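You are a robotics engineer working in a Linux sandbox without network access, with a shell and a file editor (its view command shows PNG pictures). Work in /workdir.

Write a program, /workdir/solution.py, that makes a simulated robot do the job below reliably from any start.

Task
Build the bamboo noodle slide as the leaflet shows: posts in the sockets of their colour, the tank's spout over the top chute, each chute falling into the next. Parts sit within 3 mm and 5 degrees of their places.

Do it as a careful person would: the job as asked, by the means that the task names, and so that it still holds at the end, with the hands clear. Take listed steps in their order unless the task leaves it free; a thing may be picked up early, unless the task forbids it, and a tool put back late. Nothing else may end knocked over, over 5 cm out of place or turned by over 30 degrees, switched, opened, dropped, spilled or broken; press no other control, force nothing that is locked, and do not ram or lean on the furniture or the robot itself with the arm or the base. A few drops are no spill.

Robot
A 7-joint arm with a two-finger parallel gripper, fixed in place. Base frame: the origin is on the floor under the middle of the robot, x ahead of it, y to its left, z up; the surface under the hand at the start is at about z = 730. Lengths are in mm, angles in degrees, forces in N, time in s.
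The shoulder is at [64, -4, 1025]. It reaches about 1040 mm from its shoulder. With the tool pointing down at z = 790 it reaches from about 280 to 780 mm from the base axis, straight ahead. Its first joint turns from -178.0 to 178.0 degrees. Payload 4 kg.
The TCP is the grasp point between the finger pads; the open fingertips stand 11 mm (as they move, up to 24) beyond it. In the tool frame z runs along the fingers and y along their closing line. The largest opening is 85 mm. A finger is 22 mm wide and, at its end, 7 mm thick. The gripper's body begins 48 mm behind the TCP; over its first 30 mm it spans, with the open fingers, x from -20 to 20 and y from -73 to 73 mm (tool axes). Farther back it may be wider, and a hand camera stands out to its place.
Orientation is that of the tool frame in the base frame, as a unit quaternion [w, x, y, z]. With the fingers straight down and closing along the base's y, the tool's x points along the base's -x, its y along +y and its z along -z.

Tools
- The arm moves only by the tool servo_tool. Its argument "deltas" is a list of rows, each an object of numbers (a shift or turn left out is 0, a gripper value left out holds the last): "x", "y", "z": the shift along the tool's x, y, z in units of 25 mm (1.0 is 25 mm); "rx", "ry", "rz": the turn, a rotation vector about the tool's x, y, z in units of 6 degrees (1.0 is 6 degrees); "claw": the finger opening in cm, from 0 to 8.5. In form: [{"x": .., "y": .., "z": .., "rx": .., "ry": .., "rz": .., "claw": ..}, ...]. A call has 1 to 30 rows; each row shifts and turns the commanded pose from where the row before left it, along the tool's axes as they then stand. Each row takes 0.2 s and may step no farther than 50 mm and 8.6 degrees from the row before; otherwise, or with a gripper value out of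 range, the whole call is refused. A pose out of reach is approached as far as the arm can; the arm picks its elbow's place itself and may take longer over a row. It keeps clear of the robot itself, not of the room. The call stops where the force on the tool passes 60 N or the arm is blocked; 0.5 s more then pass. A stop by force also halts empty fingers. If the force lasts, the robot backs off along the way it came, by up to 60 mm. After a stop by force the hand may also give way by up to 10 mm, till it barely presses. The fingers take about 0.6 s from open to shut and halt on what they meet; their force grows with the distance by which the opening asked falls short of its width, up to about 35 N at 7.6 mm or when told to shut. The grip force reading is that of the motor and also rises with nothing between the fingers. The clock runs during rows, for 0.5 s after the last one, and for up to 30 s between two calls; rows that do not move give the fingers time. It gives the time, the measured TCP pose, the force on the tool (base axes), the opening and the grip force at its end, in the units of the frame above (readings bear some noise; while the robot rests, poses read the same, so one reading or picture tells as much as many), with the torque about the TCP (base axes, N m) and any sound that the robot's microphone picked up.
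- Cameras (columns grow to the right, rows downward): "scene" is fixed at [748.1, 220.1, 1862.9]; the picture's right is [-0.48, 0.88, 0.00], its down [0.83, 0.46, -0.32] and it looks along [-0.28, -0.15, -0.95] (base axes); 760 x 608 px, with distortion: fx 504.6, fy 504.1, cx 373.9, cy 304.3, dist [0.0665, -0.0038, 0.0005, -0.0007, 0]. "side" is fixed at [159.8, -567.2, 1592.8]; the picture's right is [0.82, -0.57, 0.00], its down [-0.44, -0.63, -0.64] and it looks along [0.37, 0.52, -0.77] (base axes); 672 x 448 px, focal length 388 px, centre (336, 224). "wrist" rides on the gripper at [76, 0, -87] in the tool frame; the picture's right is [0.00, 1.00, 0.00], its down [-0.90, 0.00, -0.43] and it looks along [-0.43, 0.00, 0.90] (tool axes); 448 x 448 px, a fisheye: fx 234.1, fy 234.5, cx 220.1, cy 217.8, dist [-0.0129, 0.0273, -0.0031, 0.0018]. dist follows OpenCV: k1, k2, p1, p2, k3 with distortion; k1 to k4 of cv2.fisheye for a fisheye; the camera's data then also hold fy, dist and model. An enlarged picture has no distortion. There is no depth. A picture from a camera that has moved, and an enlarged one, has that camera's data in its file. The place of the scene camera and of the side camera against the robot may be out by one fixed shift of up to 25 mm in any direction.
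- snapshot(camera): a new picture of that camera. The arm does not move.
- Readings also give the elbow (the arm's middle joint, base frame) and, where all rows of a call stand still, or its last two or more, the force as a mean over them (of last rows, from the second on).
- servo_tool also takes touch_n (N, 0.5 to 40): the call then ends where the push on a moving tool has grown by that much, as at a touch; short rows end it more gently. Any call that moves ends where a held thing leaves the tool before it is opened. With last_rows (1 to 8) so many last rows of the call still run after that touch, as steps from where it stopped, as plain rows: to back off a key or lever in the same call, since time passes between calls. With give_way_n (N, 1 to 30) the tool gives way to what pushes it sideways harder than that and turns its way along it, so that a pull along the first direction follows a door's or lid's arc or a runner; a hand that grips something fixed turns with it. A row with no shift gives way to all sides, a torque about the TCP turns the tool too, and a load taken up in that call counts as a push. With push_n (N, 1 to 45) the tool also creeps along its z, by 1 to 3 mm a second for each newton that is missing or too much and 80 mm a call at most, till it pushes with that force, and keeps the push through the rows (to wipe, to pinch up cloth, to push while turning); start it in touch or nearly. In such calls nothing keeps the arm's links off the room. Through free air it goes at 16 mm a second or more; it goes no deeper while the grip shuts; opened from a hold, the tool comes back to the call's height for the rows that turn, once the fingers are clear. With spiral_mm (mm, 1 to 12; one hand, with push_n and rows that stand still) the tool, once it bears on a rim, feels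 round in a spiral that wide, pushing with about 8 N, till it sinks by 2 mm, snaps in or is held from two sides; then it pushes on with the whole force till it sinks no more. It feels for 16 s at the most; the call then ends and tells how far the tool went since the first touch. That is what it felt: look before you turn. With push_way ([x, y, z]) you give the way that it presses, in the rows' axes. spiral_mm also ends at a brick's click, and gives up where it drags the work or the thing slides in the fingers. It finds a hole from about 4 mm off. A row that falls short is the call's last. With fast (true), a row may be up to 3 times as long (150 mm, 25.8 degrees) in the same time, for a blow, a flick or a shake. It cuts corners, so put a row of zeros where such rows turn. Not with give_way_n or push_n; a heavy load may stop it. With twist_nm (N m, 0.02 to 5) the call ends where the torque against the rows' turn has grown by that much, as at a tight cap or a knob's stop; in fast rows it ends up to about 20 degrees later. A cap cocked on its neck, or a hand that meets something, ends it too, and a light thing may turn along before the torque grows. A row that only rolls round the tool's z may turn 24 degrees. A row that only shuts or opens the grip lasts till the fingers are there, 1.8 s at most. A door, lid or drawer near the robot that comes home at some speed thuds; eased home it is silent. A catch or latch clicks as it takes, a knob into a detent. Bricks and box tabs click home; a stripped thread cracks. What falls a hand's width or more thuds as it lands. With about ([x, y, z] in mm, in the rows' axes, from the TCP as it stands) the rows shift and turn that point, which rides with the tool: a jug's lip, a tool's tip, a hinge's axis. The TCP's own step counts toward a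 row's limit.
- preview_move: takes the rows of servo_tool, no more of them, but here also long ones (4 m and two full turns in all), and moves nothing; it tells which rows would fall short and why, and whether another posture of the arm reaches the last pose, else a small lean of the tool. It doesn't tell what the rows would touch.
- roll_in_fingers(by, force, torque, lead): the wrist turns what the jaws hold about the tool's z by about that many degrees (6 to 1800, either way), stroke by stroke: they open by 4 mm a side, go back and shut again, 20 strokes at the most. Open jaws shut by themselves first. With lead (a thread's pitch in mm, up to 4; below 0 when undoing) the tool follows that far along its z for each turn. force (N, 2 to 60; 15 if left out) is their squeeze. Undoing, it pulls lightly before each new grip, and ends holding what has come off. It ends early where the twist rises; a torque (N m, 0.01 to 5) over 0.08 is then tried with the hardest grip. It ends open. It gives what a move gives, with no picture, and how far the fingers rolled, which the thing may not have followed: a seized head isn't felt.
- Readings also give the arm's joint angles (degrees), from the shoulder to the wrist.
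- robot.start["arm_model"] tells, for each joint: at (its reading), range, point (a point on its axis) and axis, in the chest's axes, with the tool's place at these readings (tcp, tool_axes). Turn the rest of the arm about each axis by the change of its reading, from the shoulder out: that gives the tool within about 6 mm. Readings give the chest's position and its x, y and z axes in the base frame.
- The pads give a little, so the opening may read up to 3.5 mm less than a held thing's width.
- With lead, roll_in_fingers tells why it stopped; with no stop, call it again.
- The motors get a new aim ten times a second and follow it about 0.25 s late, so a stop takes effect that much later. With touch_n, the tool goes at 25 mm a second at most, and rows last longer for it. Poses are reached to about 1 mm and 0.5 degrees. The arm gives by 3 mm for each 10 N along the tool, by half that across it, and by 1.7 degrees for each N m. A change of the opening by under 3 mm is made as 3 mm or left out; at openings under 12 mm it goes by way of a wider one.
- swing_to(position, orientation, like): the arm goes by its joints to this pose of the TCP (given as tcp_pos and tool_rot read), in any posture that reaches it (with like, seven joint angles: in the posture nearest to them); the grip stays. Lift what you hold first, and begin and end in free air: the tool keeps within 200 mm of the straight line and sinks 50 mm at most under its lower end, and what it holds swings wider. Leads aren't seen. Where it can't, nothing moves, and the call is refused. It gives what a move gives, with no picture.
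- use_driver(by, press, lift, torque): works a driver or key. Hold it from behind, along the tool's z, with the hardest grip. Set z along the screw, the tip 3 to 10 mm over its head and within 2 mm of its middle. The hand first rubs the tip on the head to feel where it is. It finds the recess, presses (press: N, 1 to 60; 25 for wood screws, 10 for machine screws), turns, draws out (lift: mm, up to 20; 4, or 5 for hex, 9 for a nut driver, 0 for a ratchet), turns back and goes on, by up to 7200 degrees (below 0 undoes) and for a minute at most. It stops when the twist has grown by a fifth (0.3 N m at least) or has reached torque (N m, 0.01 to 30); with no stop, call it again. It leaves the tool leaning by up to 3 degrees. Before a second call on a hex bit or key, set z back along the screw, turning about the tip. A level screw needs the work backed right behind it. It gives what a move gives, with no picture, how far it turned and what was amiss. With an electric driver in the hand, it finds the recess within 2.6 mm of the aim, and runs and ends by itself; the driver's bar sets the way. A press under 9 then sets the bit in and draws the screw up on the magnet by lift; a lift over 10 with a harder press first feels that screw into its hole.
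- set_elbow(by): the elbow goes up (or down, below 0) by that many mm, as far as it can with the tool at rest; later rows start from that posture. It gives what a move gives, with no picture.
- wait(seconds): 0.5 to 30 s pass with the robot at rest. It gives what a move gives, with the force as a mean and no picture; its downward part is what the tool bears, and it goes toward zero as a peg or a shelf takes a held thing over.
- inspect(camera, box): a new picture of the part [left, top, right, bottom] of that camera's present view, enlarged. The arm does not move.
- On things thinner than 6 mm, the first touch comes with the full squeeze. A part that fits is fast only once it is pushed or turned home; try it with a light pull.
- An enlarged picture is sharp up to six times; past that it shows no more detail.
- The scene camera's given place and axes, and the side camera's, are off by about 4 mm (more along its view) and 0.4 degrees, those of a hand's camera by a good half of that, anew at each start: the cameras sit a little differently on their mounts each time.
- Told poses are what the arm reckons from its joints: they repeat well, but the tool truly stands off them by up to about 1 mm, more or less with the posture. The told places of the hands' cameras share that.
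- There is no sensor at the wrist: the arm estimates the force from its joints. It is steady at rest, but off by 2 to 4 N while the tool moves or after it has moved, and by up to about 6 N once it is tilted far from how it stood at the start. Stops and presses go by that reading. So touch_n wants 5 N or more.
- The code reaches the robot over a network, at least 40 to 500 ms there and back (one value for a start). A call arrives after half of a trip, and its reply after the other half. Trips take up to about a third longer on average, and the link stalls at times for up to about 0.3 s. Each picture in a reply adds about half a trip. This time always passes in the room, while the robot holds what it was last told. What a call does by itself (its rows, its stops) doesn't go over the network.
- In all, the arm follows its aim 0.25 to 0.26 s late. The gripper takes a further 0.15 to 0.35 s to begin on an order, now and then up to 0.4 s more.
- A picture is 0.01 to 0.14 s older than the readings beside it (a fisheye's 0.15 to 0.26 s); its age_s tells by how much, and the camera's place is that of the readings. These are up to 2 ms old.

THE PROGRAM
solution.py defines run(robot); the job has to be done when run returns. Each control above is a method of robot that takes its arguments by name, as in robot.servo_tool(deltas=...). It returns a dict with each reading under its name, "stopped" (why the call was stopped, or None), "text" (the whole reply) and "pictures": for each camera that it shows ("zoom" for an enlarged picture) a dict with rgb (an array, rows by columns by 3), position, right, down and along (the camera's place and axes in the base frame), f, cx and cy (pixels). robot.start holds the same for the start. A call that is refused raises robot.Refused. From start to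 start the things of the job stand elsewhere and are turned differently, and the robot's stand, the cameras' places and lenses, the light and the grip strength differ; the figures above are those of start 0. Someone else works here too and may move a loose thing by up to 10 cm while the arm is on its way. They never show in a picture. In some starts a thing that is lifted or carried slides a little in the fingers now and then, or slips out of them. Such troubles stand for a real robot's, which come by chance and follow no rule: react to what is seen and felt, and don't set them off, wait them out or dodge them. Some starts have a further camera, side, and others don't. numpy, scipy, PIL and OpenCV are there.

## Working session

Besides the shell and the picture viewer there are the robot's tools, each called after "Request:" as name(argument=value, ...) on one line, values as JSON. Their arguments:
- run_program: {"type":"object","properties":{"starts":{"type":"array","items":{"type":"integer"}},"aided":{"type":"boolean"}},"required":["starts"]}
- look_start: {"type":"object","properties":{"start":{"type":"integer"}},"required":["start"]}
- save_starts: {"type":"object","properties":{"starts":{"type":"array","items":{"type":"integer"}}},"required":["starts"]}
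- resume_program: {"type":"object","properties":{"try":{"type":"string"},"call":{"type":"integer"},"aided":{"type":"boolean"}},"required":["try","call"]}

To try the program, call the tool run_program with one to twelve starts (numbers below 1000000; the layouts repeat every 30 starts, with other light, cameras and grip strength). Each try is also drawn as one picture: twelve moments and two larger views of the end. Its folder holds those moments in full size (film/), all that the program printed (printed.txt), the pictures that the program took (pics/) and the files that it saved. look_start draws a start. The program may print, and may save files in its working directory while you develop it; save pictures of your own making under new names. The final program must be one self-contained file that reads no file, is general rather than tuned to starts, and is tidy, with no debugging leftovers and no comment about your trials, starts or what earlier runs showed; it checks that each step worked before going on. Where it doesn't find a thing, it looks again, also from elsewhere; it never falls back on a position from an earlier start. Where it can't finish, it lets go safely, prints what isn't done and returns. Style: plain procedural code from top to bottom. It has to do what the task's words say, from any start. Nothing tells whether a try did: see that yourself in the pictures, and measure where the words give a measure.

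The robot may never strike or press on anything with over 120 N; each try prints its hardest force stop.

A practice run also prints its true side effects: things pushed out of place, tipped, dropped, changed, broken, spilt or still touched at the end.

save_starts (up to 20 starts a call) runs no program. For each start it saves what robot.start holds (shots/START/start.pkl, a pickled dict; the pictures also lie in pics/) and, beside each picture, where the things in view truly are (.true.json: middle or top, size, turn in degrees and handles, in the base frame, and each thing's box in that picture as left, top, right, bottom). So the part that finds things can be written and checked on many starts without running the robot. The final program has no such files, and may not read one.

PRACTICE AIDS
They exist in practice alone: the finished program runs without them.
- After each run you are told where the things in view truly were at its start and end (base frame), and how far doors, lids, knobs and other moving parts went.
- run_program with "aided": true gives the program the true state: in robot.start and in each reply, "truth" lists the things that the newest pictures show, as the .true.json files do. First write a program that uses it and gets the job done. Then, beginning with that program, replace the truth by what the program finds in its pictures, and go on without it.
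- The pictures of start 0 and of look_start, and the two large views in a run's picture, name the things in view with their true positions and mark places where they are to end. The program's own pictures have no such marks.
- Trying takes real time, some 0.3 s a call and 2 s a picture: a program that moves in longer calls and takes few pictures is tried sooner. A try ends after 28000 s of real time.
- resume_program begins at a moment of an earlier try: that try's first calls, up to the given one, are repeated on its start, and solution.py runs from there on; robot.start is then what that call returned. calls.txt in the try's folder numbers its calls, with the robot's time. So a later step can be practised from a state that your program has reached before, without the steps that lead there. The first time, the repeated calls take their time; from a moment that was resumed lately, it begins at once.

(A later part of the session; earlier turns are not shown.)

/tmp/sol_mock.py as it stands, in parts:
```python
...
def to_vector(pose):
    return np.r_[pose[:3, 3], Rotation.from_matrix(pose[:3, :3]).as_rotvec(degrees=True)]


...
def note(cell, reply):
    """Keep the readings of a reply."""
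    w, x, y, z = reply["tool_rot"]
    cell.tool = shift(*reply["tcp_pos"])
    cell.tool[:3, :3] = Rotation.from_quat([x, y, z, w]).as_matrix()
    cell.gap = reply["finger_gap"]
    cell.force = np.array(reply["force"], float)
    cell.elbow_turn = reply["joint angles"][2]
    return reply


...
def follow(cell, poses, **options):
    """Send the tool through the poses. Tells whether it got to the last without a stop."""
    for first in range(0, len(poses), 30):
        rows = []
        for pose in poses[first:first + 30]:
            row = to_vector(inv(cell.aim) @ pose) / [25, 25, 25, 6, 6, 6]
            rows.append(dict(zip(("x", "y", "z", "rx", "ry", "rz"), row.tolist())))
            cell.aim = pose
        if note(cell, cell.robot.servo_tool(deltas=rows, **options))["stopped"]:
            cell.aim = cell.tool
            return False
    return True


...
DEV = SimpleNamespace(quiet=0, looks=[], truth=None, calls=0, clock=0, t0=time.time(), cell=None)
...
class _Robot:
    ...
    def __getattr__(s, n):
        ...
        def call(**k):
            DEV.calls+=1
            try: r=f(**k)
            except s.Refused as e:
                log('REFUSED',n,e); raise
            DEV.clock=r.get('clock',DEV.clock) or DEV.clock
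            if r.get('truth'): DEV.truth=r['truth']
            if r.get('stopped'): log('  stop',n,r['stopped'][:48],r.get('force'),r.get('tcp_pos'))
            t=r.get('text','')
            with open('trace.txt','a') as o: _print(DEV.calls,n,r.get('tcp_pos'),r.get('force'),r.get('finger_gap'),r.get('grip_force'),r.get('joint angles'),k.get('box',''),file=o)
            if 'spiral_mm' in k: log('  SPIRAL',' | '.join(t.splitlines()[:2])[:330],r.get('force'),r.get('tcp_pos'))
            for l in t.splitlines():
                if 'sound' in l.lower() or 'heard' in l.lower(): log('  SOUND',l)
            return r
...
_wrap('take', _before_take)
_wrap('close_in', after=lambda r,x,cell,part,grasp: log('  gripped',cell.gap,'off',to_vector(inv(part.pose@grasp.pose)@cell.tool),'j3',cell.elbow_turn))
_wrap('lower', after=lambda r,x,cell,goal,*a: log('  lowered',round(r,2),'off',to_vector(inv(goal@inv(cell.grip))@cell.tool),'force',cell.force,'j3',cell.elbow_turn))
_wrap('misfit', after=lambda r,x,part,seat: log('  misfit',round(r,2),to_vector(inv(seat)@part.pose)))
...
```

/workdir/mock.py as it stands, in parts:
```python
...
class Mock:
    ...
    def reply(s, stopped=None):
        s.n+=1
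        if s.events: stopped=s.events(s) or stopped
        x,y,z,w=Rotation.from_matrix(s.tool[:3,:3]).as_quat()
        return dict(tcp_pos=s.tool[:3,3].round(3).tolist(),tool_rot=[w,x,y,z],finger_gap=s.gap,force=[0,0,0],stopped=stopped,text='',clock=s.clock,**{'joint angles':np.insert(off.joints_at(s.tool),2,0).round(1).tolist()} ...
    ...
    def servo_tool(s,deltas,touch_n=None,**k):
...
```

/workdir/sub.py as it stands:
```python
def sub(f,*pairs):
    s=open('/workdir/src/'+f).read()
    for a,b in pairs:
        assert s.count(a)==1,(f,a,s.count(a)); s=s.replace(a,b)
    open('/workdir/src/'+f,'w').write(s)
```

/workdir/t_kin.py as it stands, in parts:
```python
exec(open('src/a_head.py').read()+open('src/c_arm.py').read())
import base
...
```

```bash
cd /workdir && cp -r src src_021b && python - <<'E'
from sub import sub
sub('c_arm.py',
('''    cell.force = np.array(reply["force"], float)
    cell.elbow_turn = reply["joint angles"][2]
''',''),
('''        rows = []
        for pose in poses[first:first + 30]:
            row = to_vector(inv(cell.aim) @ pose) / [25, 25, 25, 6, 6, 6]
            rows.append(dict(zip(("x", "y", "z", "rx", "ry", "rz"), row.tolist())))
            cell.aim = pose
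        if note(cell, cell.robot.servo_tool(deltas=rows, **options))["stopped"]:
            cell.aim = cell.tool
            return False
    return True
''','''        path = [cell.aim] + poses[first:first + 30]
        vectors = [to_vector(inv(a) @ b) / [25, 25, 25, 6, 6, 6] for a, b in zip(path, path[1:])]
        rows = [dict(zip(("x", "y", "z", "rx", "ry", "rz"), vector.tolist())) for vector in vectors]
        if note(cell, cell.robot.servo_tool(deltas=rows, **options))["stopped"]:
            cell.aim = cell.tool
            return False
        cell.aim = path[-1]
    return True
'''))
sub('dev_hooks.py',
("            if r.get('truth'): DEV.truth=r['truth']\n","            if r.get('truth'): DEV.truth=r['truth']\n            if r.get('force'): DEV.force=np.array(r['force'],float); DEV.j3=r['joint angles'][2]\n"),
("to_vector(inv(part.pose@grasp.pose)@cell.tool),'j3',cell.elbow_turn","to_vector(inv(part.pose@grasp.pose)@cell.tool),'j3',DEV.j3"),
("'force',cell.force,'j3',cell.elbow_turn","'force',DEV.force,'j3',DEV.j3"))
E
grep -n "cell.force\|elbow_turn" src/*.py off.py; ./mk.sh hooks; cp solution.py /tmp/sol_mock.py; (time python mock.py 021_start7) 2>&1 | tail -15 & (time python mock.py 021_start46) 2>&1 | tail -15; wait
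```

```text
src/dev_survey.py:13:        print(np.round(to_vector(inv(cell.aim)@cell.tool),2),cell.elbow_turn,round(time.time()-t0,1))
MOCK: hand hits -0.5 [441.93  89.07 791.62] 259
[739] The noodle slide is built.
end 740 714 [('cup', 0.0), ('cup', 0.1), ('tub', 0.0), ('sieve', 0.0), ('red', 0.0), ('red', 0.1), ('chute', 0.1), ('yellow', 0.0), ('yellow', 0.0), ('chute', 0.0), ('white', 0.0), ('blue', 0.0), ('blue', 0.0), ('chute', 0.0), ('tank', 0.0), ('lid', 0.1), ('flag', 1.0)]

real	2m8.755s
user	2m6.779s
sys	0m0.587s
MOCK: hand hits -0.3 [429.19 111.5  791.78] 220
[761] The noodle slide is built.
end 762 727 [('cup', 0.0), ('cup', 0.0), ('tub', 0.0), ('sieve', 0.0), ('red', 0.1), ('red', 0.1), ('chute', 0.1), ('yellow', 0.1), ('yellow', 0.1), ('chute', 0.1), ('white', 0.0), ('blue', 0.1), ('blue', 0.1), ('chute', 0.1), ('tank', 0.1), ('lid', 0.1), ('flag', 1.0)]

real	2m19.855s
user	2m18.108s
sys	0m0.621s
```

Request:
run_program(starts=[7,30,32,34,36,39,40,41,42,67,63,74])

```text
start 7: the program ran to its end; ended at 1355 s after 827 calls; force stops 0; side effects: none; picture: runs/022_start7/film.png
truly, at the start (base frame, mm): noodle slide board middle [525.0, 25.0, 752.0], turned 176.0 degrees; short bamboo post middle [300.0, 219.0, 758.0], turned 175.0 degrees; short bamboo post middle [317.0, 135.0, 758.0], turned 27.0 degrees; medium bamboo post middle [358.0, 228.0, 784.0], turned -130.0 degrees; medium bamboo post middle [450.0, 237.0, 784.0], turned 139.0 degrees; long bamboo post middle [730.0, 225.0, 808.0], turned 82.0 degrees; long bamboo post middle [408.0, 524.0, 808.0], turned 23.0 degrees; tank bamboo post middle [322.0, 283.0, 836.0], turned 169.0 degrees; bamboo chute middle [478.0, 386.0, 758.0], turned -93.0 degrees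; bamboo chute middle [556.0, 363.0, 758.0], turned -90.0 degrees; bamboo chute middle [654.0, 368.0, 758.0], turned -112.0 degrees; bamboo water tank middle [450.0, -435.0, 760.0], turned -104.0 degrees; tank lid middle [363.0, -344.0, 744.0], turned -10.0 degrees; catch tub middle [386.0, -233.0, 751.0], turned -84.0 degrees; bamboo sieve middle [527.0, -232.0, 746.0], turned -1.0 degrees; dipping cup middle [581.0, -475.0, 754.0], turned -6.0 degrees
truly, at the end (base frame, mm): noodle slide board middle [525.0, 25.0, 752.0], turned 176.0 degrees; short bamboo post middle [528.0, 105.0, 778.0], turned 141.0 degrees; short bamboo post middle [429.0, 111.0, 778.0], turned 45.0 degrees; medium bamboo post middle [402.0, 58.0, 803.0], turned -77.0 degrees; medium bamboo post middle [396.0, -42.0, 803.0], turned 101.0 degrees; long bamboo post middle [455.0, -69.0, 828.0], turned 171.0 degrees; long bamboo post middle [554.0, -75.0, 828.0], turned -73.0 degrees; tank bamboo post middle [646.0, -80.0, 856.0], turned 113.0 degrees; bamboo chute middle [506.0, -72.0, 923.0], turned 176.0 degrees; bamboo chute middle [399.0, 7.0, 873.0], turned 86.0 degrees; bamboo chute middle [478.0, 108.0, 823.0], turned -4.0 degrees; bamboo water tank middle [629.0, -80.0, 980.0], turned 177.0 degrees; tank lid middle [646.0, -81.0, 1017.0], turned 33.0 degrees; catch tub middle [609.0, 95.0, 771.0], turned -40.0 degrees; bamboo sieve middle [611.0, 94.0, 781.0], turned 23.0 degrees; dipping cup middle [485.0, 16.0, 774.0], turned 34.0 degrees
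[301] Looking again, since the chute isn't where it was.
[827] The noodle slide is built.

start 30: the program ran to its end; ended at 1381 s after 786 calls; force stops 0; side effects: none; picture: runs/022_start30/film.png
truly, at the start (base frame, mm): noodle slide board middle [432.0, 54.0, 752.0], turned -92.0 degrees; short bamboo post middle [310.0, 262.0, 758.0], turned 85.0 degrees; short bamboo post middle [444.0, 610.0, 758.0], turned 174.0 degrees; medium bamboo post middle [462.0, 343.0, 784.0], turned -69.0 degrees; medium bamboo post middle [558.0, 532.0, 784.0], turned -162.0 degrees; long bamboo post middle [390.0, 323.0, 808.0], turned -7.0 degrees; long bamboo post middle [620.0, 525.0, 808.0], turned 1.0 degrees; tank bamboo post middle [373.0, 422.0, 836.0], turned -95.0 degrees; bamboo chute middle [766.0, 375.0, 758.0], turned -45.0 degrees; bamboo chute middle [592.0, 389.0, 758.0], turned 90.0 degrees; bamboo chute middle [711.0, 214.0, 758.0], turned -9.0 degrees; bamboo water tank middle [321.0, -398.0, 760.0], turned -93.0 degrees; tank lid middle [343.0, -295.0, 744.0], turned 170.0 degrees; catch tub middle [368.0, -185.0, 751.0], turned -90.0 degrees; bamboo sieve middle [490.0, -199.0, 746.0], turned -94.0 degrees; dipping cup middle [492.0, -313.0, 754.0], turned 36.0 degrees
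truly, at the end (base frame, mm): noodle slide board middle [432.0, 54.0, 752.0], turned -92.0 degrees; short bamboo post middle [348.0, -45.0, 778.0], turned 9.0 degrees; short bamboo post middle [352.0, 55.0, 778.0], turned 69.0 degrees; medium bamboo post middle [502.0, -74.0, 803.0], turned -124.0 degrees; medium bamboo post middle [402.0, -70.0, 803.0], turned 24.0 degrees; long bamboo post middle [531.0, 86.0, 828.0], turned -31.0 degrees; long bamboo post middle [527.0, -14.0, 828.0], turned 163.0 degrees; tank bamboo post middle [535.0, 177.0, 856.0], turned -115.0 degrees; bamboo chute middle [529.0, 37.0, 923.0], turned -92.0 degrees; bamboo chute middle [349.0, 4.0, 823.0], turned 88.0 degrees; bamboo chute middle [453.0, -72.0, 873.0], turned 178.0 degrees; bamboo water tank middle [534.0, 160.0, 980.0], turned -92.0 degrees; tank lid middle [535.0, 176.0, 1017.0], turned -135.0 degrees; catch tub middle [360.0, 136.0, 771.0], turned -36.0 degrees; bamboo sieve middle [360.0, 136.0, 781.0], turned -49.0 degrees; dipping cup middle [458.0, 98.0, 774.0], turned 83.0 degrees
[397] Looking again, since the chute has slipped out.
[786] The noodle slide is built.

start 32: the program ran to its end; ended at 1239 s after 783 calls; force stops 0; side effects: none; picture: runs/022_start32/film.png
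truly, at the start (base frame, mm): noodle slide board middle [468.0, 130.0, 752.0], turned -90.0 degrees; short bamboo post middle [297.0, 327.0, 758.0], turned -6.0 degrees; short bamboo post middle [628.0, 401.0, 758.0], turned 178.0 degrees; medium bamboo post middle [303.0, 566.0, 784.0], turned 151.0 degrees; medium bamboo post middle [335.0, 391.0, 784.0], turned 3.0 degrees; long bamboo post middle [668.0, 336.0, 808.0], turned -176.0 degrees; long bamboo post middle [412.0, 376.0, 808.0], turned 51.0 degrees; tank bamboo post middle [401.0, 532.0, 836.0], turned -78.0 degrees; bamboo chute middle [484.0, 433.0, 758.0], turned -91.0 degrees; bamboo chute middle [537.0, 600.0, 758.0], turned 177.0 degrees; bamboo chute middle [689.0, 467.0, 758.0], turned -176.0 degrees; bamboo water tank middle [311.0, -261.0, 760.0], turned -108.0 degrees; tank lid middle [488.0, -293.0, 744.0], turned 4.0 degrees; catch tub middle [384.0, -135.0, 751.0], turned -91.0 degrees; bamboo sieve middle [518.0, -133.0, 746.0], turned -89.0 degrees; dipping cup middle [457.0, -410.0, 754.0], turned 51.0 degrees
truly, at the end (base frame, mm): noodle slide board middle [468.0, 130.0, 752.0], turned -90.0 degrees; short bamboo post middle [388.0, 28.0, 778.0], turned -97.0 degrees; short bamboo post middle [388.0, 128.0, 778.0], turned 147.0 degrees; medium bamboo post middle [543.0, 5.0, 803.0], turned 92.0 degrees; medium bamboo post middle [443.0, 5.0, 803.0], turned -27.0 degrees; long bamboo post middle [566.0, 65.0, 828.0], turned 131.0 degrees; long bamboo post middle [566.0, 165.0, 828.0], turned 37.0 degrees; tank bamboo post middle [566.0, 257.0, 856.0], turned -108.0 degrees; bamboo chute middle [388.0, 77.0, 823.0], turned 90.0 degrees; bamboo chute middle [566.0, 116.0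, 923.0], turned -90.0 degrees; bamboo chute middle [494.0, 4.0, 873.0], turned 180.0 degrees; bamboo water tank middle [566.0, 240.0, 980.0], turned -90.0 degrees; tank lid middle [567.0, 257.0, 1017.0], turned 65.0 degrees; catch tub middle [394.0, 209.0, 771.0], turned -63.0 degrees; bamboo sieve middle [395.0, 208.0, 781.0], turned -29.0 degrees; dipping cup middle [492.0, 175.0, 774.0], turned 118.0 degrees
[783] The noodle slide is built.

start 34: the program ran to its end; ended at 1357 s after 813 calls; force stops 0; side effects: none; picture: runs/022_start34/film.png
truly, at the start (base frame, mm): noodle slide board middle [496.0, 94.0, 752.0], turned -92.0 degrees; short bamboo post middle [303.0, 129.0, 758.0], turned 44.0 degrees; short bamboo post middle [344.0, 406.0, 758.0], turned 11.0 degrees; medium bamboo post middle [630.0, 556.0, 784.0], turned -112.0 degrees; medium bamboo post middle [426.0, 576.0, 784.0], turned 129.0 degrees; long bamboo post middle [354.0, 328.0, 808.0], turned -100.0 degrees; long bamboo post middle [361.0, 630.0, 808.0], turned 20.0 degrees; tank bamboo post middle [304.0, 264.0, 836.0], turned 158.0 degrees; bamboo chute middle [444.0, 404.0, 758.0], turned -78.0 degrees; bamboo chute middle [539.0, 398.0, 758.0], turned -96.0 degrees; bamboo chute middle [796.0, 368.0, 758.0], turned -164.0 degrees; bamboo water tank middle [326.0, -340.0, 760.0], turned 101.0 degrees; tank lid middle [640.0, -443.0, 744.0], turned 10.0 degrees; catch tub middle [351.0, -190.0, 751.0], turned 179.0 degrees; bamboo sieve middle [514.0, -177.0, 746.0], turned -99.0 degrees; dipping cup middle [512.0, -302.0, 754.0], turned -111.0 degrees
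truly, at the end (base frame, mm): noodle slide board middle [496.0, 94.0, 752.0], turned -92.0 degrees; short bamboo post middle [415.0, 95.0, 778.0], turned -48.0 degrees; short bamboo post middle [411.0, -5.0, 778.0], turned -53.0 degrees; medium bamboo post middle [466.0, -30.0, 803.0], turned 45.0 degrees; medium bamboo post middle [566.0, -34.0, 803.0], turned 36.0 degrees; long bamboo post middle [595.0, 125.0, 828.0], turned -120.0 degrees; long bamboo post middle [591.0, 25.0, 828.0], turned -75.0 degrees; tank bamboo post middle [599.0, 217.0, 856.0], turned 146.0 degrees; bamboo chute middle [517.0, -32.0, 873.0], turned 178.0 degrees; bamboo chute middle [413.0, 44.0, 823.0], turned 88.0 degrees; bamboo chute middle [593.0, 76.0, 923.0], turned -92.0 degrees; bamboo water tank middle [598.0, 200.0, 980.0], turned -93.0 degrees; tank lid middle [599.0, 217.0, 1017.0], turned 70.0 degrees; catch tub middle [424.0, 176.0, 771.0], turned -92.0 degrees; bamboo sieve middle [424.0, 176.0, 781.0], turned -46.0 degrees; dipping cup middle [521.0, 137.0, 774.0], turned -60.0 degrees
[561] Looking again, since the tank isn't where it was.
[712] Looking again, since the grip on the flag is wrong.
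[813] The noodle slide is built.

start 36: the program ran to its end; ended at 1412 s after 790 calls; force stops 0; side effects: none; picture: runs/022_start36/film.png
truly, at the start (base frame, mm): noodle slide board middle [485.0, -45.0, 752.0], turned -86.0 degrees; short bamboo post middle [298.0, 24.0, 758.0], turned -164.0 degrees; short bamboo post middle [315.0, 236.0, 758.0], turned 134.0 degrees; medium bamboo post middle [452.0, 265.0, 784.0], turned 118.0 degrees; medium bamboo post middle [395.0, 168.0, 784.0], turned -51.0 degrees; long bamboo post middle [710.0, 163.0, 808.0], turned -2.0 degrees; long bamboo post middle [448.0, 389.0, 808.0], turned -16.0 degrees; tank bamboo post middle [512.0, 432.0, 836.0], turned 72.0 degrees; bamboo chute middle [779.0, 302.0, 758.0], turned 12.0 degrees; bamboo chute middle [538.0, 276.0, 758.0], turned -83.0 degrees; bamboo chute middle [720.0, 11.0, 758.0], turned 65.0 degrees; bamboo water tank middle [432.0, -483.0, 760.0], turned -165.0 degrees; tank lid middle [298.0, -451.0, 744.0], turned 41.0 degrees; catch tub middle [350.0, -587.0, 751.0], turned 177.0 degrees; bamboo sieve middle [418.0, -366.0, 746.0], turned -83.0 degrees; dipping cup middle [544.0, -440.0, 754.0], turned 15.0 degrees
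truly, at the end (base frame, mm): noodle slide board middle [485.0, -45.0, 752.0], turned -86.0 degrees; short bamboo post middle [406.0, -53.0, 778.0], turned -112.0 degrees; short bamboo post middle [413.0, -152.0, 778.0], turned 64.0 degrees; medium bamboo post middle [569.0, -165.0, 803.0], turned 71.0 degrees; medium bamboo post middle [469.0, -172.0, 803.0], turned -80.0 degrees; long bamboo post middle [588.0, -104.0, 828.0], turned -105.0 degrees; long bamboo post middle [581.0, -4.0, 828.0], turned -105.0 degrees; tank bamboo post middle [575.0, 88.0, 856.0], turned 26.0 degrees; bamboo chute middle [585.0, -52.0, 923.0], turned -86.0 degrees; bamboo chute middle [520.0, -169.0, 873.0], turned -176.0 degrees; bamboo chute middle [410.0, -104.0, 823.0], turned 94.0 degrees; bamboo water tank middle [576.0, 71.0, 980.0], turned -86.0 degrees; tank lid middle [575.0, 88.0, 1017.0], turned 101.0 degrees; catch tub middle [406.0, 29.0, 771.0], turned -104.0 degrees; bamboo sieve middle [404.0, 29.0, 781.0], turned -35.0 degrees; dipping cup middle [507.0, 1.0, 774.0], turned 49.0 degrees
[790] The noodle slide is built.

start 39: the program ran to its end; ended at 1768 s after 1072 calls; force stops 0; side effects: none; picture: runs/022_start39/film.png
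truly, at the start (base frame, mm): noodle slide board middle [518.0, 180.0, 752.0], turned -90.0 degrees; short bamboo post middle [468.0, 456.0, 758.0], turned 79.0 degrees; short bamboo post middle [385.0, 465.0, 758.0], turned 44.0 degrees; medium bamboo post middle [453.0, 597.0, 784.0], turned -95.0 degrees; medium bamboo post middle [346.0, 304.0, 784.0], turned -19.0 degrees; long bamboo post middle [463.0, 395.0, 808.0], turned -142.0 degrees; long bamboo post middle [724.0, 463.0, 808.0], turned -162.0 degrees; tank bamboo post middle [396.0, 528.0, 836.0], turned 92.0 degrees; bamboo chute middle [533.0, 483.0, 758.0], turned -90.0 degrees; bamboo chute middle [620.0, 567.0, 758.0], turned -98.0 degrees; bamboo chute middle [800.0, 279.0, 758.0], turned -39.0 degrees; bamboo water tank middle [397.0, -223.0, 760.0], turned -72.0 degrees; tank lid middle [558.0, -281.0, 744.0], turned -156.0 degrees; catch tub middle [402.0, -80.0, 751.0], turned 163.0 degrees; bamboo sieve middle [566.0, -73.0, 746.0], turned -103.0 degrees; dipping cup middle [594.0, -195.0, 754.0], turned -171.0 degrees
truly, at the end (base frame, mm): noodle slide board middle [518.0, 180.0, 752.0], turned -90.0 degrees; short bamboo post middle [438.0, 179.0, 778.0], turned -23.0 degrees; short bamboo post middle [438.0, 78.0, 778.0], turned 103.0 degrees; medium bamboo post middle [493.0, 55.0, 803.0], turned -50.0 degrees; medium bamboo post middle [593.0, 55.0, 803.0], turned -63.0 degrees; long bamboo post middle [616.0, 215.0, 828.0], turned -159.0 degrees; long bamboo post middle [616.0, 115.0, 828.0], turned 87.0 degrees; tank bamboo post middle [616.0, 307.0, 856.0], turned 67.0 degrees; bamboo chute middle [438.0, 127.0, 823.0], turned 90.0 degrees; bamboo chute middle [544.0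, 55.0, 873.0], turned -180.0 degrees; bamboo chute middle [616.0, 167.0, 923.0], turned -90.0 degrees; bamboo water tank middle [616.0, 290.0, 980.0], turned -90.0 degrees; tank lid middle [617.0, 307.0, 1017.0], turned 24.0 degrees; catch tub middle [444.0, 259.0, 771.0], turned -136.0 degrees; bamboo sieve middle [444.0, 259.0, 781.0], turned -58.0 degrees; dipping cup middle [529.0, 140.0, 774.0], turned -99.0 degrees
[175] Looking again, since the sieve has slipped out.
[338] Looking again, since the chute has slid in the fingers.
[640] Looking again, since the chute has slipped out.
[725] Looking again, since the chute has slipped out.
[1072] The noodle slide is built.

start 40: the program ran to its end; ended at 1419 s after 779 calls; force stops 0; side effects: none; picture: runs/022_start40/film.png
truly, at the start (base frame, mm): noodle slide board middle [468.0, 80.0, 752.0], turned -90.0 degrees; short bamboo post middle [347.0, 313.0, 758.0], turned -149.0 degrees; short bamboo post middle [661.0, 252.0, 758.0], turned 3.0 degrees; medium bamboo post middle [380.0, 461.0, 784.0], turned -178.0 degrees; medium bamboo post middle [323.0, 419.0, 784.0], turned -15.0 degrees; long bamboo post middle [293.0, 132.0, 808.0], turned -137.0 degrees; long bamboo post middle [328.0, 502.0, 808.0], turned -60.0 degrees; tank bamboo post middle [401.0, 371.0, 836.0], turned 139.0 degrees; bamboo chute middle [464.0, 407.0, 758.0], turned -90.0 degrees; bamboo chute middle [537.0, 512.0, 758.0], turned -96.0 degrees; bamboo chute middle [725.0, 382.0, 758.0], turned 48.0 degrees; bamboo water tank middle [331.0, -356.0, 760.0], turned -15.0 degrees; tank lid middle [627.0, -395.0, 744.0], turned 68.0 degrees; catch tub middle [381.0, -193.0, 751.0], turned 67.0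 degrees; bamboo sieve middle [520.0, -193.0, 746.0], turned -2.0 degrees; dipping cup middle [351.0, -455.0, 754.0], turned -172.0 degrees
truly, at the end (base frame, mm): noodle slide board middle [468.0, 80.0, 752.0], turned -90.0 degrees; short bamboo post middle [388.0, 78.0, 778.0], turned 88.0 degrees; short bamboo post middle [388.0, -22.0, 778.0], turned -41.0 degrees; medium bamboo post middle [543.0, -45.0, 803.0], turned -164.0 degrees; medium bamboo post middle [443.0, -45.0, 803.0], turned -133.0 degrees; long bamboo post middle [566.0, 15.0, 828.0], turned -97.0 degrees; long bamboo post middle [566.0, 115.0, 828.0], turned -90.0 degrees; tank bamboo post middle [566.0, 207.0, 856.0], turned 107.0 degrees; bamboo chute middle [494.0, -45.0, 873.0], turned 180.0 degrees; bamboo chute middle [388.0, 27.0, 823.0], turned 90.0 degrees; bamboo chute middle [566.0, 66.0, 923.0], turned -90.0 degrees; bamboo water tank middle [566.0, 190.0, 980.0], turned -89.0 degrees; tank lid middle [566.0, 207.0, 1017.0], turned 113.0 degrees; catch tub middle [393.0, 159.0, 771.0], turned 130.0 degrees; bamboo sieve middle [394.0, 158.0, 781.0], turned 42.0 degrees; dipping cup middle [479.0, 40.0, 774.0], turned -81.0 degrees
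[678] Looking again, since the grip on the flag is wrong.
[779] The noodle slide is built.

start 41: the program ran to its end; ended at 1343 s after 808 calls; force stops 0; side effects: none; picture: runs/022_start41/film.png
truly, at the start (base frame, mm): noodle slide board middle [596.0, 33.0, 752.0], turned 88.0 degrees; short bamboo post middle [394.0, 190.0, 758.0], turned 145.0 degrees; short bamboo post middle [581.0, 326.0, 758.0], turned -93.0 degrees; medium bamboo post middle [458.0, 242.0, 784.0], turned 55.0 degrees; medium bamboo post middle [454.0, 334.0, 784.0], turned -41.0 degrees; long bamboo post middle [357.0, 534.0, 808.0], turned -139.0 degrees; long bamboo post middle [403.0, 80.0, 808.0], turned 25.0 degrees; tank bamboo post middle [378.0, 258.0, 836.0], turned 28.0 degrees; bamboo chute middle [523.0, 346.0, 758.0], turned -90.0 degrees; bamboo chute middle [683.0, 433.0, 758.0], turned -179.0 degrees; bamboo chute middle [754.0, 351.0, 758.0], turned -173.0 degrees; bamboo water tank middle [420.0, -418.0, 760.0], turned -153.0 degrees; tank lid middle [388.0, -96.0, 744.0], turned -33.0 degrees; catch tub middle [419.0, -250.0, 751.0], turned -67.0 degrees; bamboo sieve middle [553.0, -213.0, 746.0], turned -178.0 degrees; dipping cup middle [755.0, -421.0, 754.0], turned 40.0 degrees
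truly, at the end (base frame, mm): noodle slide board middle [596.0, 33.0, 752.0], turned 88.0 degrees; short bamboo post middle [676.0, 32.0, 778.0], turned -38.0 degrees; short bamboo post middle [681.0, 132.0, 778.0], turned -77.0 degrees; medium bamboo post middle [626.0, 157.0, 803.0], turned 27.0 degrees; medium bamboo post middle [526.0, 161.0, 803.0], turned -70.0 degrees; long bamboo post middle [497.0, 1.0, 828.0], turned 126.0 degrees; long bamboo post middle [500.0, 102.0, 828.0], turned 97.0 degrees; tank bamboo post middle [493.0, -90.0, 856.0], turned -24.0 degrees; bamboo chute middle [575.0, 159.0, 873.0], turned -2.0 degrees; bamboo chute middle [499.0, 51.0, 923.0], turned 88.0 degrees; bamboo chute middle [679.0, 83.0, 823.0], turned -93.0 degrees; bamboo water tank middle [494.0, -74.0, 980.0], turned 88.0 degrees; tank lid middle [492.0, -91.0, 1017.0], turned -22.0 degrees; catch tub middle [668.0, -49.0, 771.0], turned -23.0 degrees; bamboo sieve middle [669.0, -49.0, 781.0], turned -151.0 degrees; dipping cup middle [585.0, 73.0, 774.0], turned -115.0 degrees
[271] Looking again, since the chute isn't where it was.
[808] The noodle slide is built.

start 42: the program ran to its end; ended at 1180 s after 736 calls; force stops 0; side effects: none; picture: runs/022_start42/film.png
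truly, at the start (base frame, mm): noodle slide board middle [512.0, 89.0, 752.0], turned -89.0 degrees; short bamboo post middle [339.0, 176.0, 758.0], turned -175.0 degrees; short bamboo post middle [704.0, 272.0, 758.0], turned -156.0 degrees; medium bamboo post middle [401.0, 364.0, 784.0], turned -161.0 degrees; medium bamboo post middle [450.0, 308.0, 784.0], turned 118.0 degrees; long bamboo post middle [694.0, 64.0, 808.0], turned 73.0 degrees; long bamboo post middle [583.0, 545.0, 808.0], turned -131.0 degrees; tank bamboo post middle [457.0, 443.0, 836.0], turned -165.0 degrees; bamboo chute middle [523.0, 385.0, 758.0], turned -87.0 degrees; bamboo chute middle [600.0, 396.0, 758.0], turned -90.0 degrees; bamboo chute middle [861.0, 305.0, 758.0], turned 165.0 degrees; bamboo water tank middle [345.0, -378.0, 760.0], turned 109.0 degrees; tank lid middle [444.0, -323.0, 744.0], turned 63.0 degrees; catch tub middle [429.0, -189.0, 751.0], turned 97.0 degrees; bamboo sieve middle [555.0, -167.0, 746.0], turned -89.0 degrees; dipping cup middle [575.0, -432.0, 754.0], turned 134.0 degrees
truly, at the end (base frame, mm): noodle slide board middle [512.0, 89.0, 752.0], turned -89.0 degrees; short bamboo post middle [339.0, 176.0, 758.0], turned -175.0 degrees; short bamboo post middle [704.0, 272.0, 758.0], turned -156.0 degrees; medium bamboo post middle [401.0, 364.0, 784.0], turned -161.0 degrees; medium bamboo post middle [450.0, 308.0, 784.0], turned 118.0 degrees; long bamboo post middle [694.0, 64.0, 808.0], turned 73.0 degrees; long bamboo post middle [583.0, 545.0, 808.0], turned -131.0 degrees; tank bamboo post middle [457.0, 443.0, 836.0], turned -165.0 degrees; bamboo chute middle [523.0, 385.0, 758.0], turned -87.0 degrees; bamboo chute middle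 [600.0, 396.0, 758.0], turned -90.0 degrees; bamboo chute middle [861.0, 305.0, 758.0], turned 165.0 degrees; bamboo water tank middle [345.0, -378.0, 760.0], turned 109.0 degrees; tank lid middle [444.0, -323.0, 744.0], turned 63.0 degrees; catch tub middle [437.0, 166.0, 771.0], turned -173.0 degrees; bamboo sieve middle [437.0, 165.0, 781.0], turned -43.0 degrees; dipping cup middle [537.0, 133.0, 774.0], turned -164.0 degrees
[133] Looking again, since the tub isn't where it was.
[237] Looking again, since the sieve doesn't sit right.
[285] Looking again, since the sieve has slipped out.
[351] Looking again, since no sieve is to be seen.
[415] Looking again, since no sieve is to be seen.
[479] Looking again, since no sieve is to be seen.
[543] Looking again, since no tub is to be seen.
[607] Looking again, since no tub is to be seen.
[672] Looking again, since no tub is to be seen.
[736] Looking again, since no tub is to be seen.
[736] Not done: tub (step 3), sieve (step 4), red (step 5), red (step 6), chute (step 7), yellow (step 8), yellow (step 9), chute (step 10), white (step 11), blue (step 12), blue (step 13), chute (step 14), tank (step 15), lid (step 16), flag (step 17)

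start 67: the program ran to its end; ended at 9068 s after 5278 calls; force stops 0; side effects: none; picture: runs/022_start67/film.png
truly, at the start (base frame, mm): noodle slide board middle [525.0, 25.0, 752.0], turned 176.0 degrees; short bamboo post middle [300.0, 219.0, 758.0], turned 175.0 degrees; short bamboo post middle [317.0, 135.0, 758.0], turned 27.0 degrees; medium bamboo post middle [358.0, 228.0, 784.0], turned -130.0 degrees; medium bamboo post middle [450.0, 237.0, 784.0], turned 139.0 degrees; long bamboo post middle [730.0, 225.0, 808.0], turned 82.0 degrees; long bamboo post middle [408.0, 524.0, 808.0], turned 23.0 degrees; tank bamboo post middle [322.0, 283.0, 836.0], turned 169.0 degrees; bamboo chute middle [478.0, 386.0, 758.0], turned -93.0 degrees; bamboo chute middle [556.0, 363.0, 758.0], turned -90.0 degrees; bamboo chute middle [654.0, 368.0, 758.0], turned -112.0 degrees; bamboo water tank middle [450.0, -435.0, 760.0], turned -104.0 degrees; tank lid middle [363.0, -344.0, 744.0], turned -10.0 degrees; catch tub middle [386.0, -233.0, 751.0], turned -84.0 degrees; bamboo sieve middle [527.0, -232.0, 746.0], turned -1.0 degrees; dipping cup middle [581.0, -475.0, 754.0], turned -6.0 degrees
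truly, at the end (base frame, mm): noodle slide board middle [525.0, 25.0, 752.0], turned 176.0 degrees; short bamboo post middle [529.0, 106.0, 778.0], turned 158.0 degrees; short bamboo post middle [428.0, 112.0, 778.0], turned 16.0 degrees; medium bamboo post middle [396.0, -42.0, 803.0], turned -167.0 degrees; medium bamboo post middle [402.0, 58.0, 803.0], turned 8.0 degrees; long bamboo post middle [454.0, -68.0, 828.0], turned 166.0 degrees; long bamboo post middle [554.0, -75.0, 828.0], turned -74.0 degrees; tank bamboo post middle [646.0, -81.0, 856.0], turned 114.0 degrees; bamboo chute middle [505.0, -72.0, 923.0], turned 177.0 degrees; bamboo chute middle [399.0, 7.0, 873.0], turned 86.0 degrees; bamboo chute middle [477.0, 109.0, 823.0], turned -4.0 degrees; bamboo water tank middle [629.0, -80.0, 980.0], turned 176.0 degrees; tank lid middle [646.0, -81.0, 1017.0], turned 40.0 degrees; catch tub middle [610.0, 95.0, 771.0], turned -40.0 degrees; bamboo sieve middle [610.0, 95.0, 781.0], turned 53.0 degrees; dipping cup middle [484.0, 16.0, 774.0], turned 35.0 degrees
[5278] Not done: the last check

start 63: the program ran to its end; ended at 1634 s after 1084 calls; force stops 0; side effects: none; picture: runs/022_start63/film.png
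truly, at the start (base frame, mm): noodle slide board middle [468.0, 180.0, 752.0], turned -90.0 degrees; short bamboo post middle [451.0, 642.0, 758.0], turned -56.0 degrees; short bamboo post middle [313.0, 649.0, 758.0], turned 168.0 degrees; medium bamboo post middle [381.0, 473.0, 784.0], turned -46.0 degrees; medium bamboo post middle [563.0, 663.0, 784.0], turned -33.0 degrees; long bamboo post middle [412.0, 410.0, 808.0], turned -164.0 degrees; long bamboo post middle [347.0, 403.0, 808.0], turned -78.0 degrees; tank bamboo post middle [395.0, 532.0, 836.0], turned -59.0 degrees; bamboo chute middle [483.0, 487.0, 758.0], turned -93.0 degrees; bamboo chute middle [550.0, 496.0, 758.0], turned -90.0 degrees; bamboo chute middle [772.0, 396.0, 758.0], turned 41.0 degrees; bamboo water tank middle [460.0, -366.0, 760.0], turned 140.0 degrees; tank lid middle [582.0, -334.0, 744.0], turned -40.0 degrees; catch tub middle [364.0, -71.0, 751.0], turned 148.0 degrees; bamboo sieve middle [508.0, -75.0, 746.0], turned -6.0 degrees; dipping cup middle [564.0, -222.0, 754.0], turned -28.0 degrees
truly, at the end (base frame, mm): noodle slide board middle [468.0, 180.0, 752.0], turned -90.0 degrees; short bamboo post middle [388.0, 178.0, 778.0], turned 78.0 degrees; short bamboo post middle [388.0, 78.0, 778.0], turned 120.0 degrees; medium bamboo post middle [443.0, 55.0, 803.0], turned -150.0 degrees; medium bamboo post middle [543.0, 55.0, 803.0], turned -34.0 degrees; long bamboo post middle [566.0, 115.0, 828.0], turned -154.0 degrees; long bamboo post middle [566.0, 215.0, 828.0], turned -53.0 degrees; tank bamboo post middle [566.0, 307.0, 856.0], turned -142.0 degrees; bamboo chute middle [566.0, 166.0, 923.0], turned -90.0 degrees; bamboo chute middle [494.0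, 54.0, 873.0], turned 180.0 degrees; bamboo chute middle [387.0, 126.0, 823.0], turned 90.0 degrees; bamboo water tank middle [567.0, 290.0, 980.0], turned -89.0 degrees; tank lid middle [567.0, 307.0, 1017.0], turned 20.0 degrees; catch tub middle [393.0, 260.0, 771.0], turned -79.0 degrees; bamboo sieve middle [393.0, 259.0, 781.0], turned 72.0 degrees; dipping cup middle [480.0, 140.0, 774.0], turned 20.0 degrees
[179] Looking again, since the sieve has slipped out.
[225] Looking again, since the sieve has slipped out.
[562] Looking again, since the chute has slid in the fingers.
[722] Looking again, since the blue has slid in the fingers.
[1084] The noodle slide is built.

start 74: the program ran to its end; ended at 1145 s after 735 calls; force stops 0; side effects: none; picture: runs/022_start74/film.png
truly, at the start (base frame, mm): noodle slide board middle [468.0, 130.0, 752.0], turned -90.0 degrees; short bamboo post middle [290.0, 175.0, 758.0], turned 83.0 degrees; short bamboo post middle [357.0, 538.0, 758.0], turned 48.0 degrees; medium bamboo post middle [295.0, 468.0, 784.0], turned -144.0 degrees; medium bamboo post middle [341.0, 334.0, 784.0], turned -88.0 degrees; long bamboo post middle [640.0, 296.0, 808.0], turned 138.0 degrees; long bamboo post middle [509.0, 584.0, 808.0], turned -82.0 degrees; tank bamboo post middle [720.0, 358.0, 836.0], turned 105.0 degrees; bamboo chute middle [471.0, 425.0, 758.0], turned -92.0 degrees; bamboo chute middle [548.0, 434.0, 758.0], turned -88.0 degrees; bamboo chute middle [616.0, 497.0, 758.0], turned -90.0 degrees; bamboo water tank middle [373.0, -284.0, 760.0], turned -129.0 degrees; tank lid middle [480.0, -259.0, 744.0], turned 107.0 degrees; catch tub middle [349.0, -124.0, 751.0], turned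 90.0 degrees; bamboo sieve middle [498.0, -147.0, 746.0], turned -88.0 degrees; dipping cup middle [567.0, -392.0, 754.0], turned 1.0 degrees
truly, at the end (base frame, mm): noodle slide board middle [468.0, 130.0, 752.0], turned -90.0 degrees; short bamboo post middle [388.0, 128.0, 778.0], turned 103.0 degrees; short bamboo post middle [388.0, 28.0, 778.0], turned -9.0 degrees; medium bamboo post middle [443.0, 5.0, 803.0], turned 156.0 degrees; medium bamboo post middle [543.0, 5.0, 803.0], turned -134.0 degrees; long bamboo post middle [566.0, 165.0, 828.0], turned 155.0 degrees; long bamboo post middle [566.0, 65.0, 828.0], turned 163.0 degrees; tank bamboo post middle [566.0, 257.0, 856.0], turned 107.0 degrees; bamboo chute middle [388.0, 77.0, 823.0], turned 90.0 degrees; bamboo chute middle [495.0, 4.0, 873.0], turned -180.0 degrees; bamboo chute middle [567.0, 115.0, 923.0], turned -90.0 degrees; bamboo water tank middle [567.0, 240.0, 980.0], turned -90.0 degrees; tank lid middle [567.0, 256.0, 1017.0], turned 165.0 degrees; catch tub middle [393.0, 209.0, 771.0], turned -123.0 degrees; bamboo sieve middle [392.0, 208.0, 781.0], turned -28.0 degrees; dipping cup middle [479.0, 89.0, 774.0], turned 74.0 degrees
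[735] The noodle slide is built.
```

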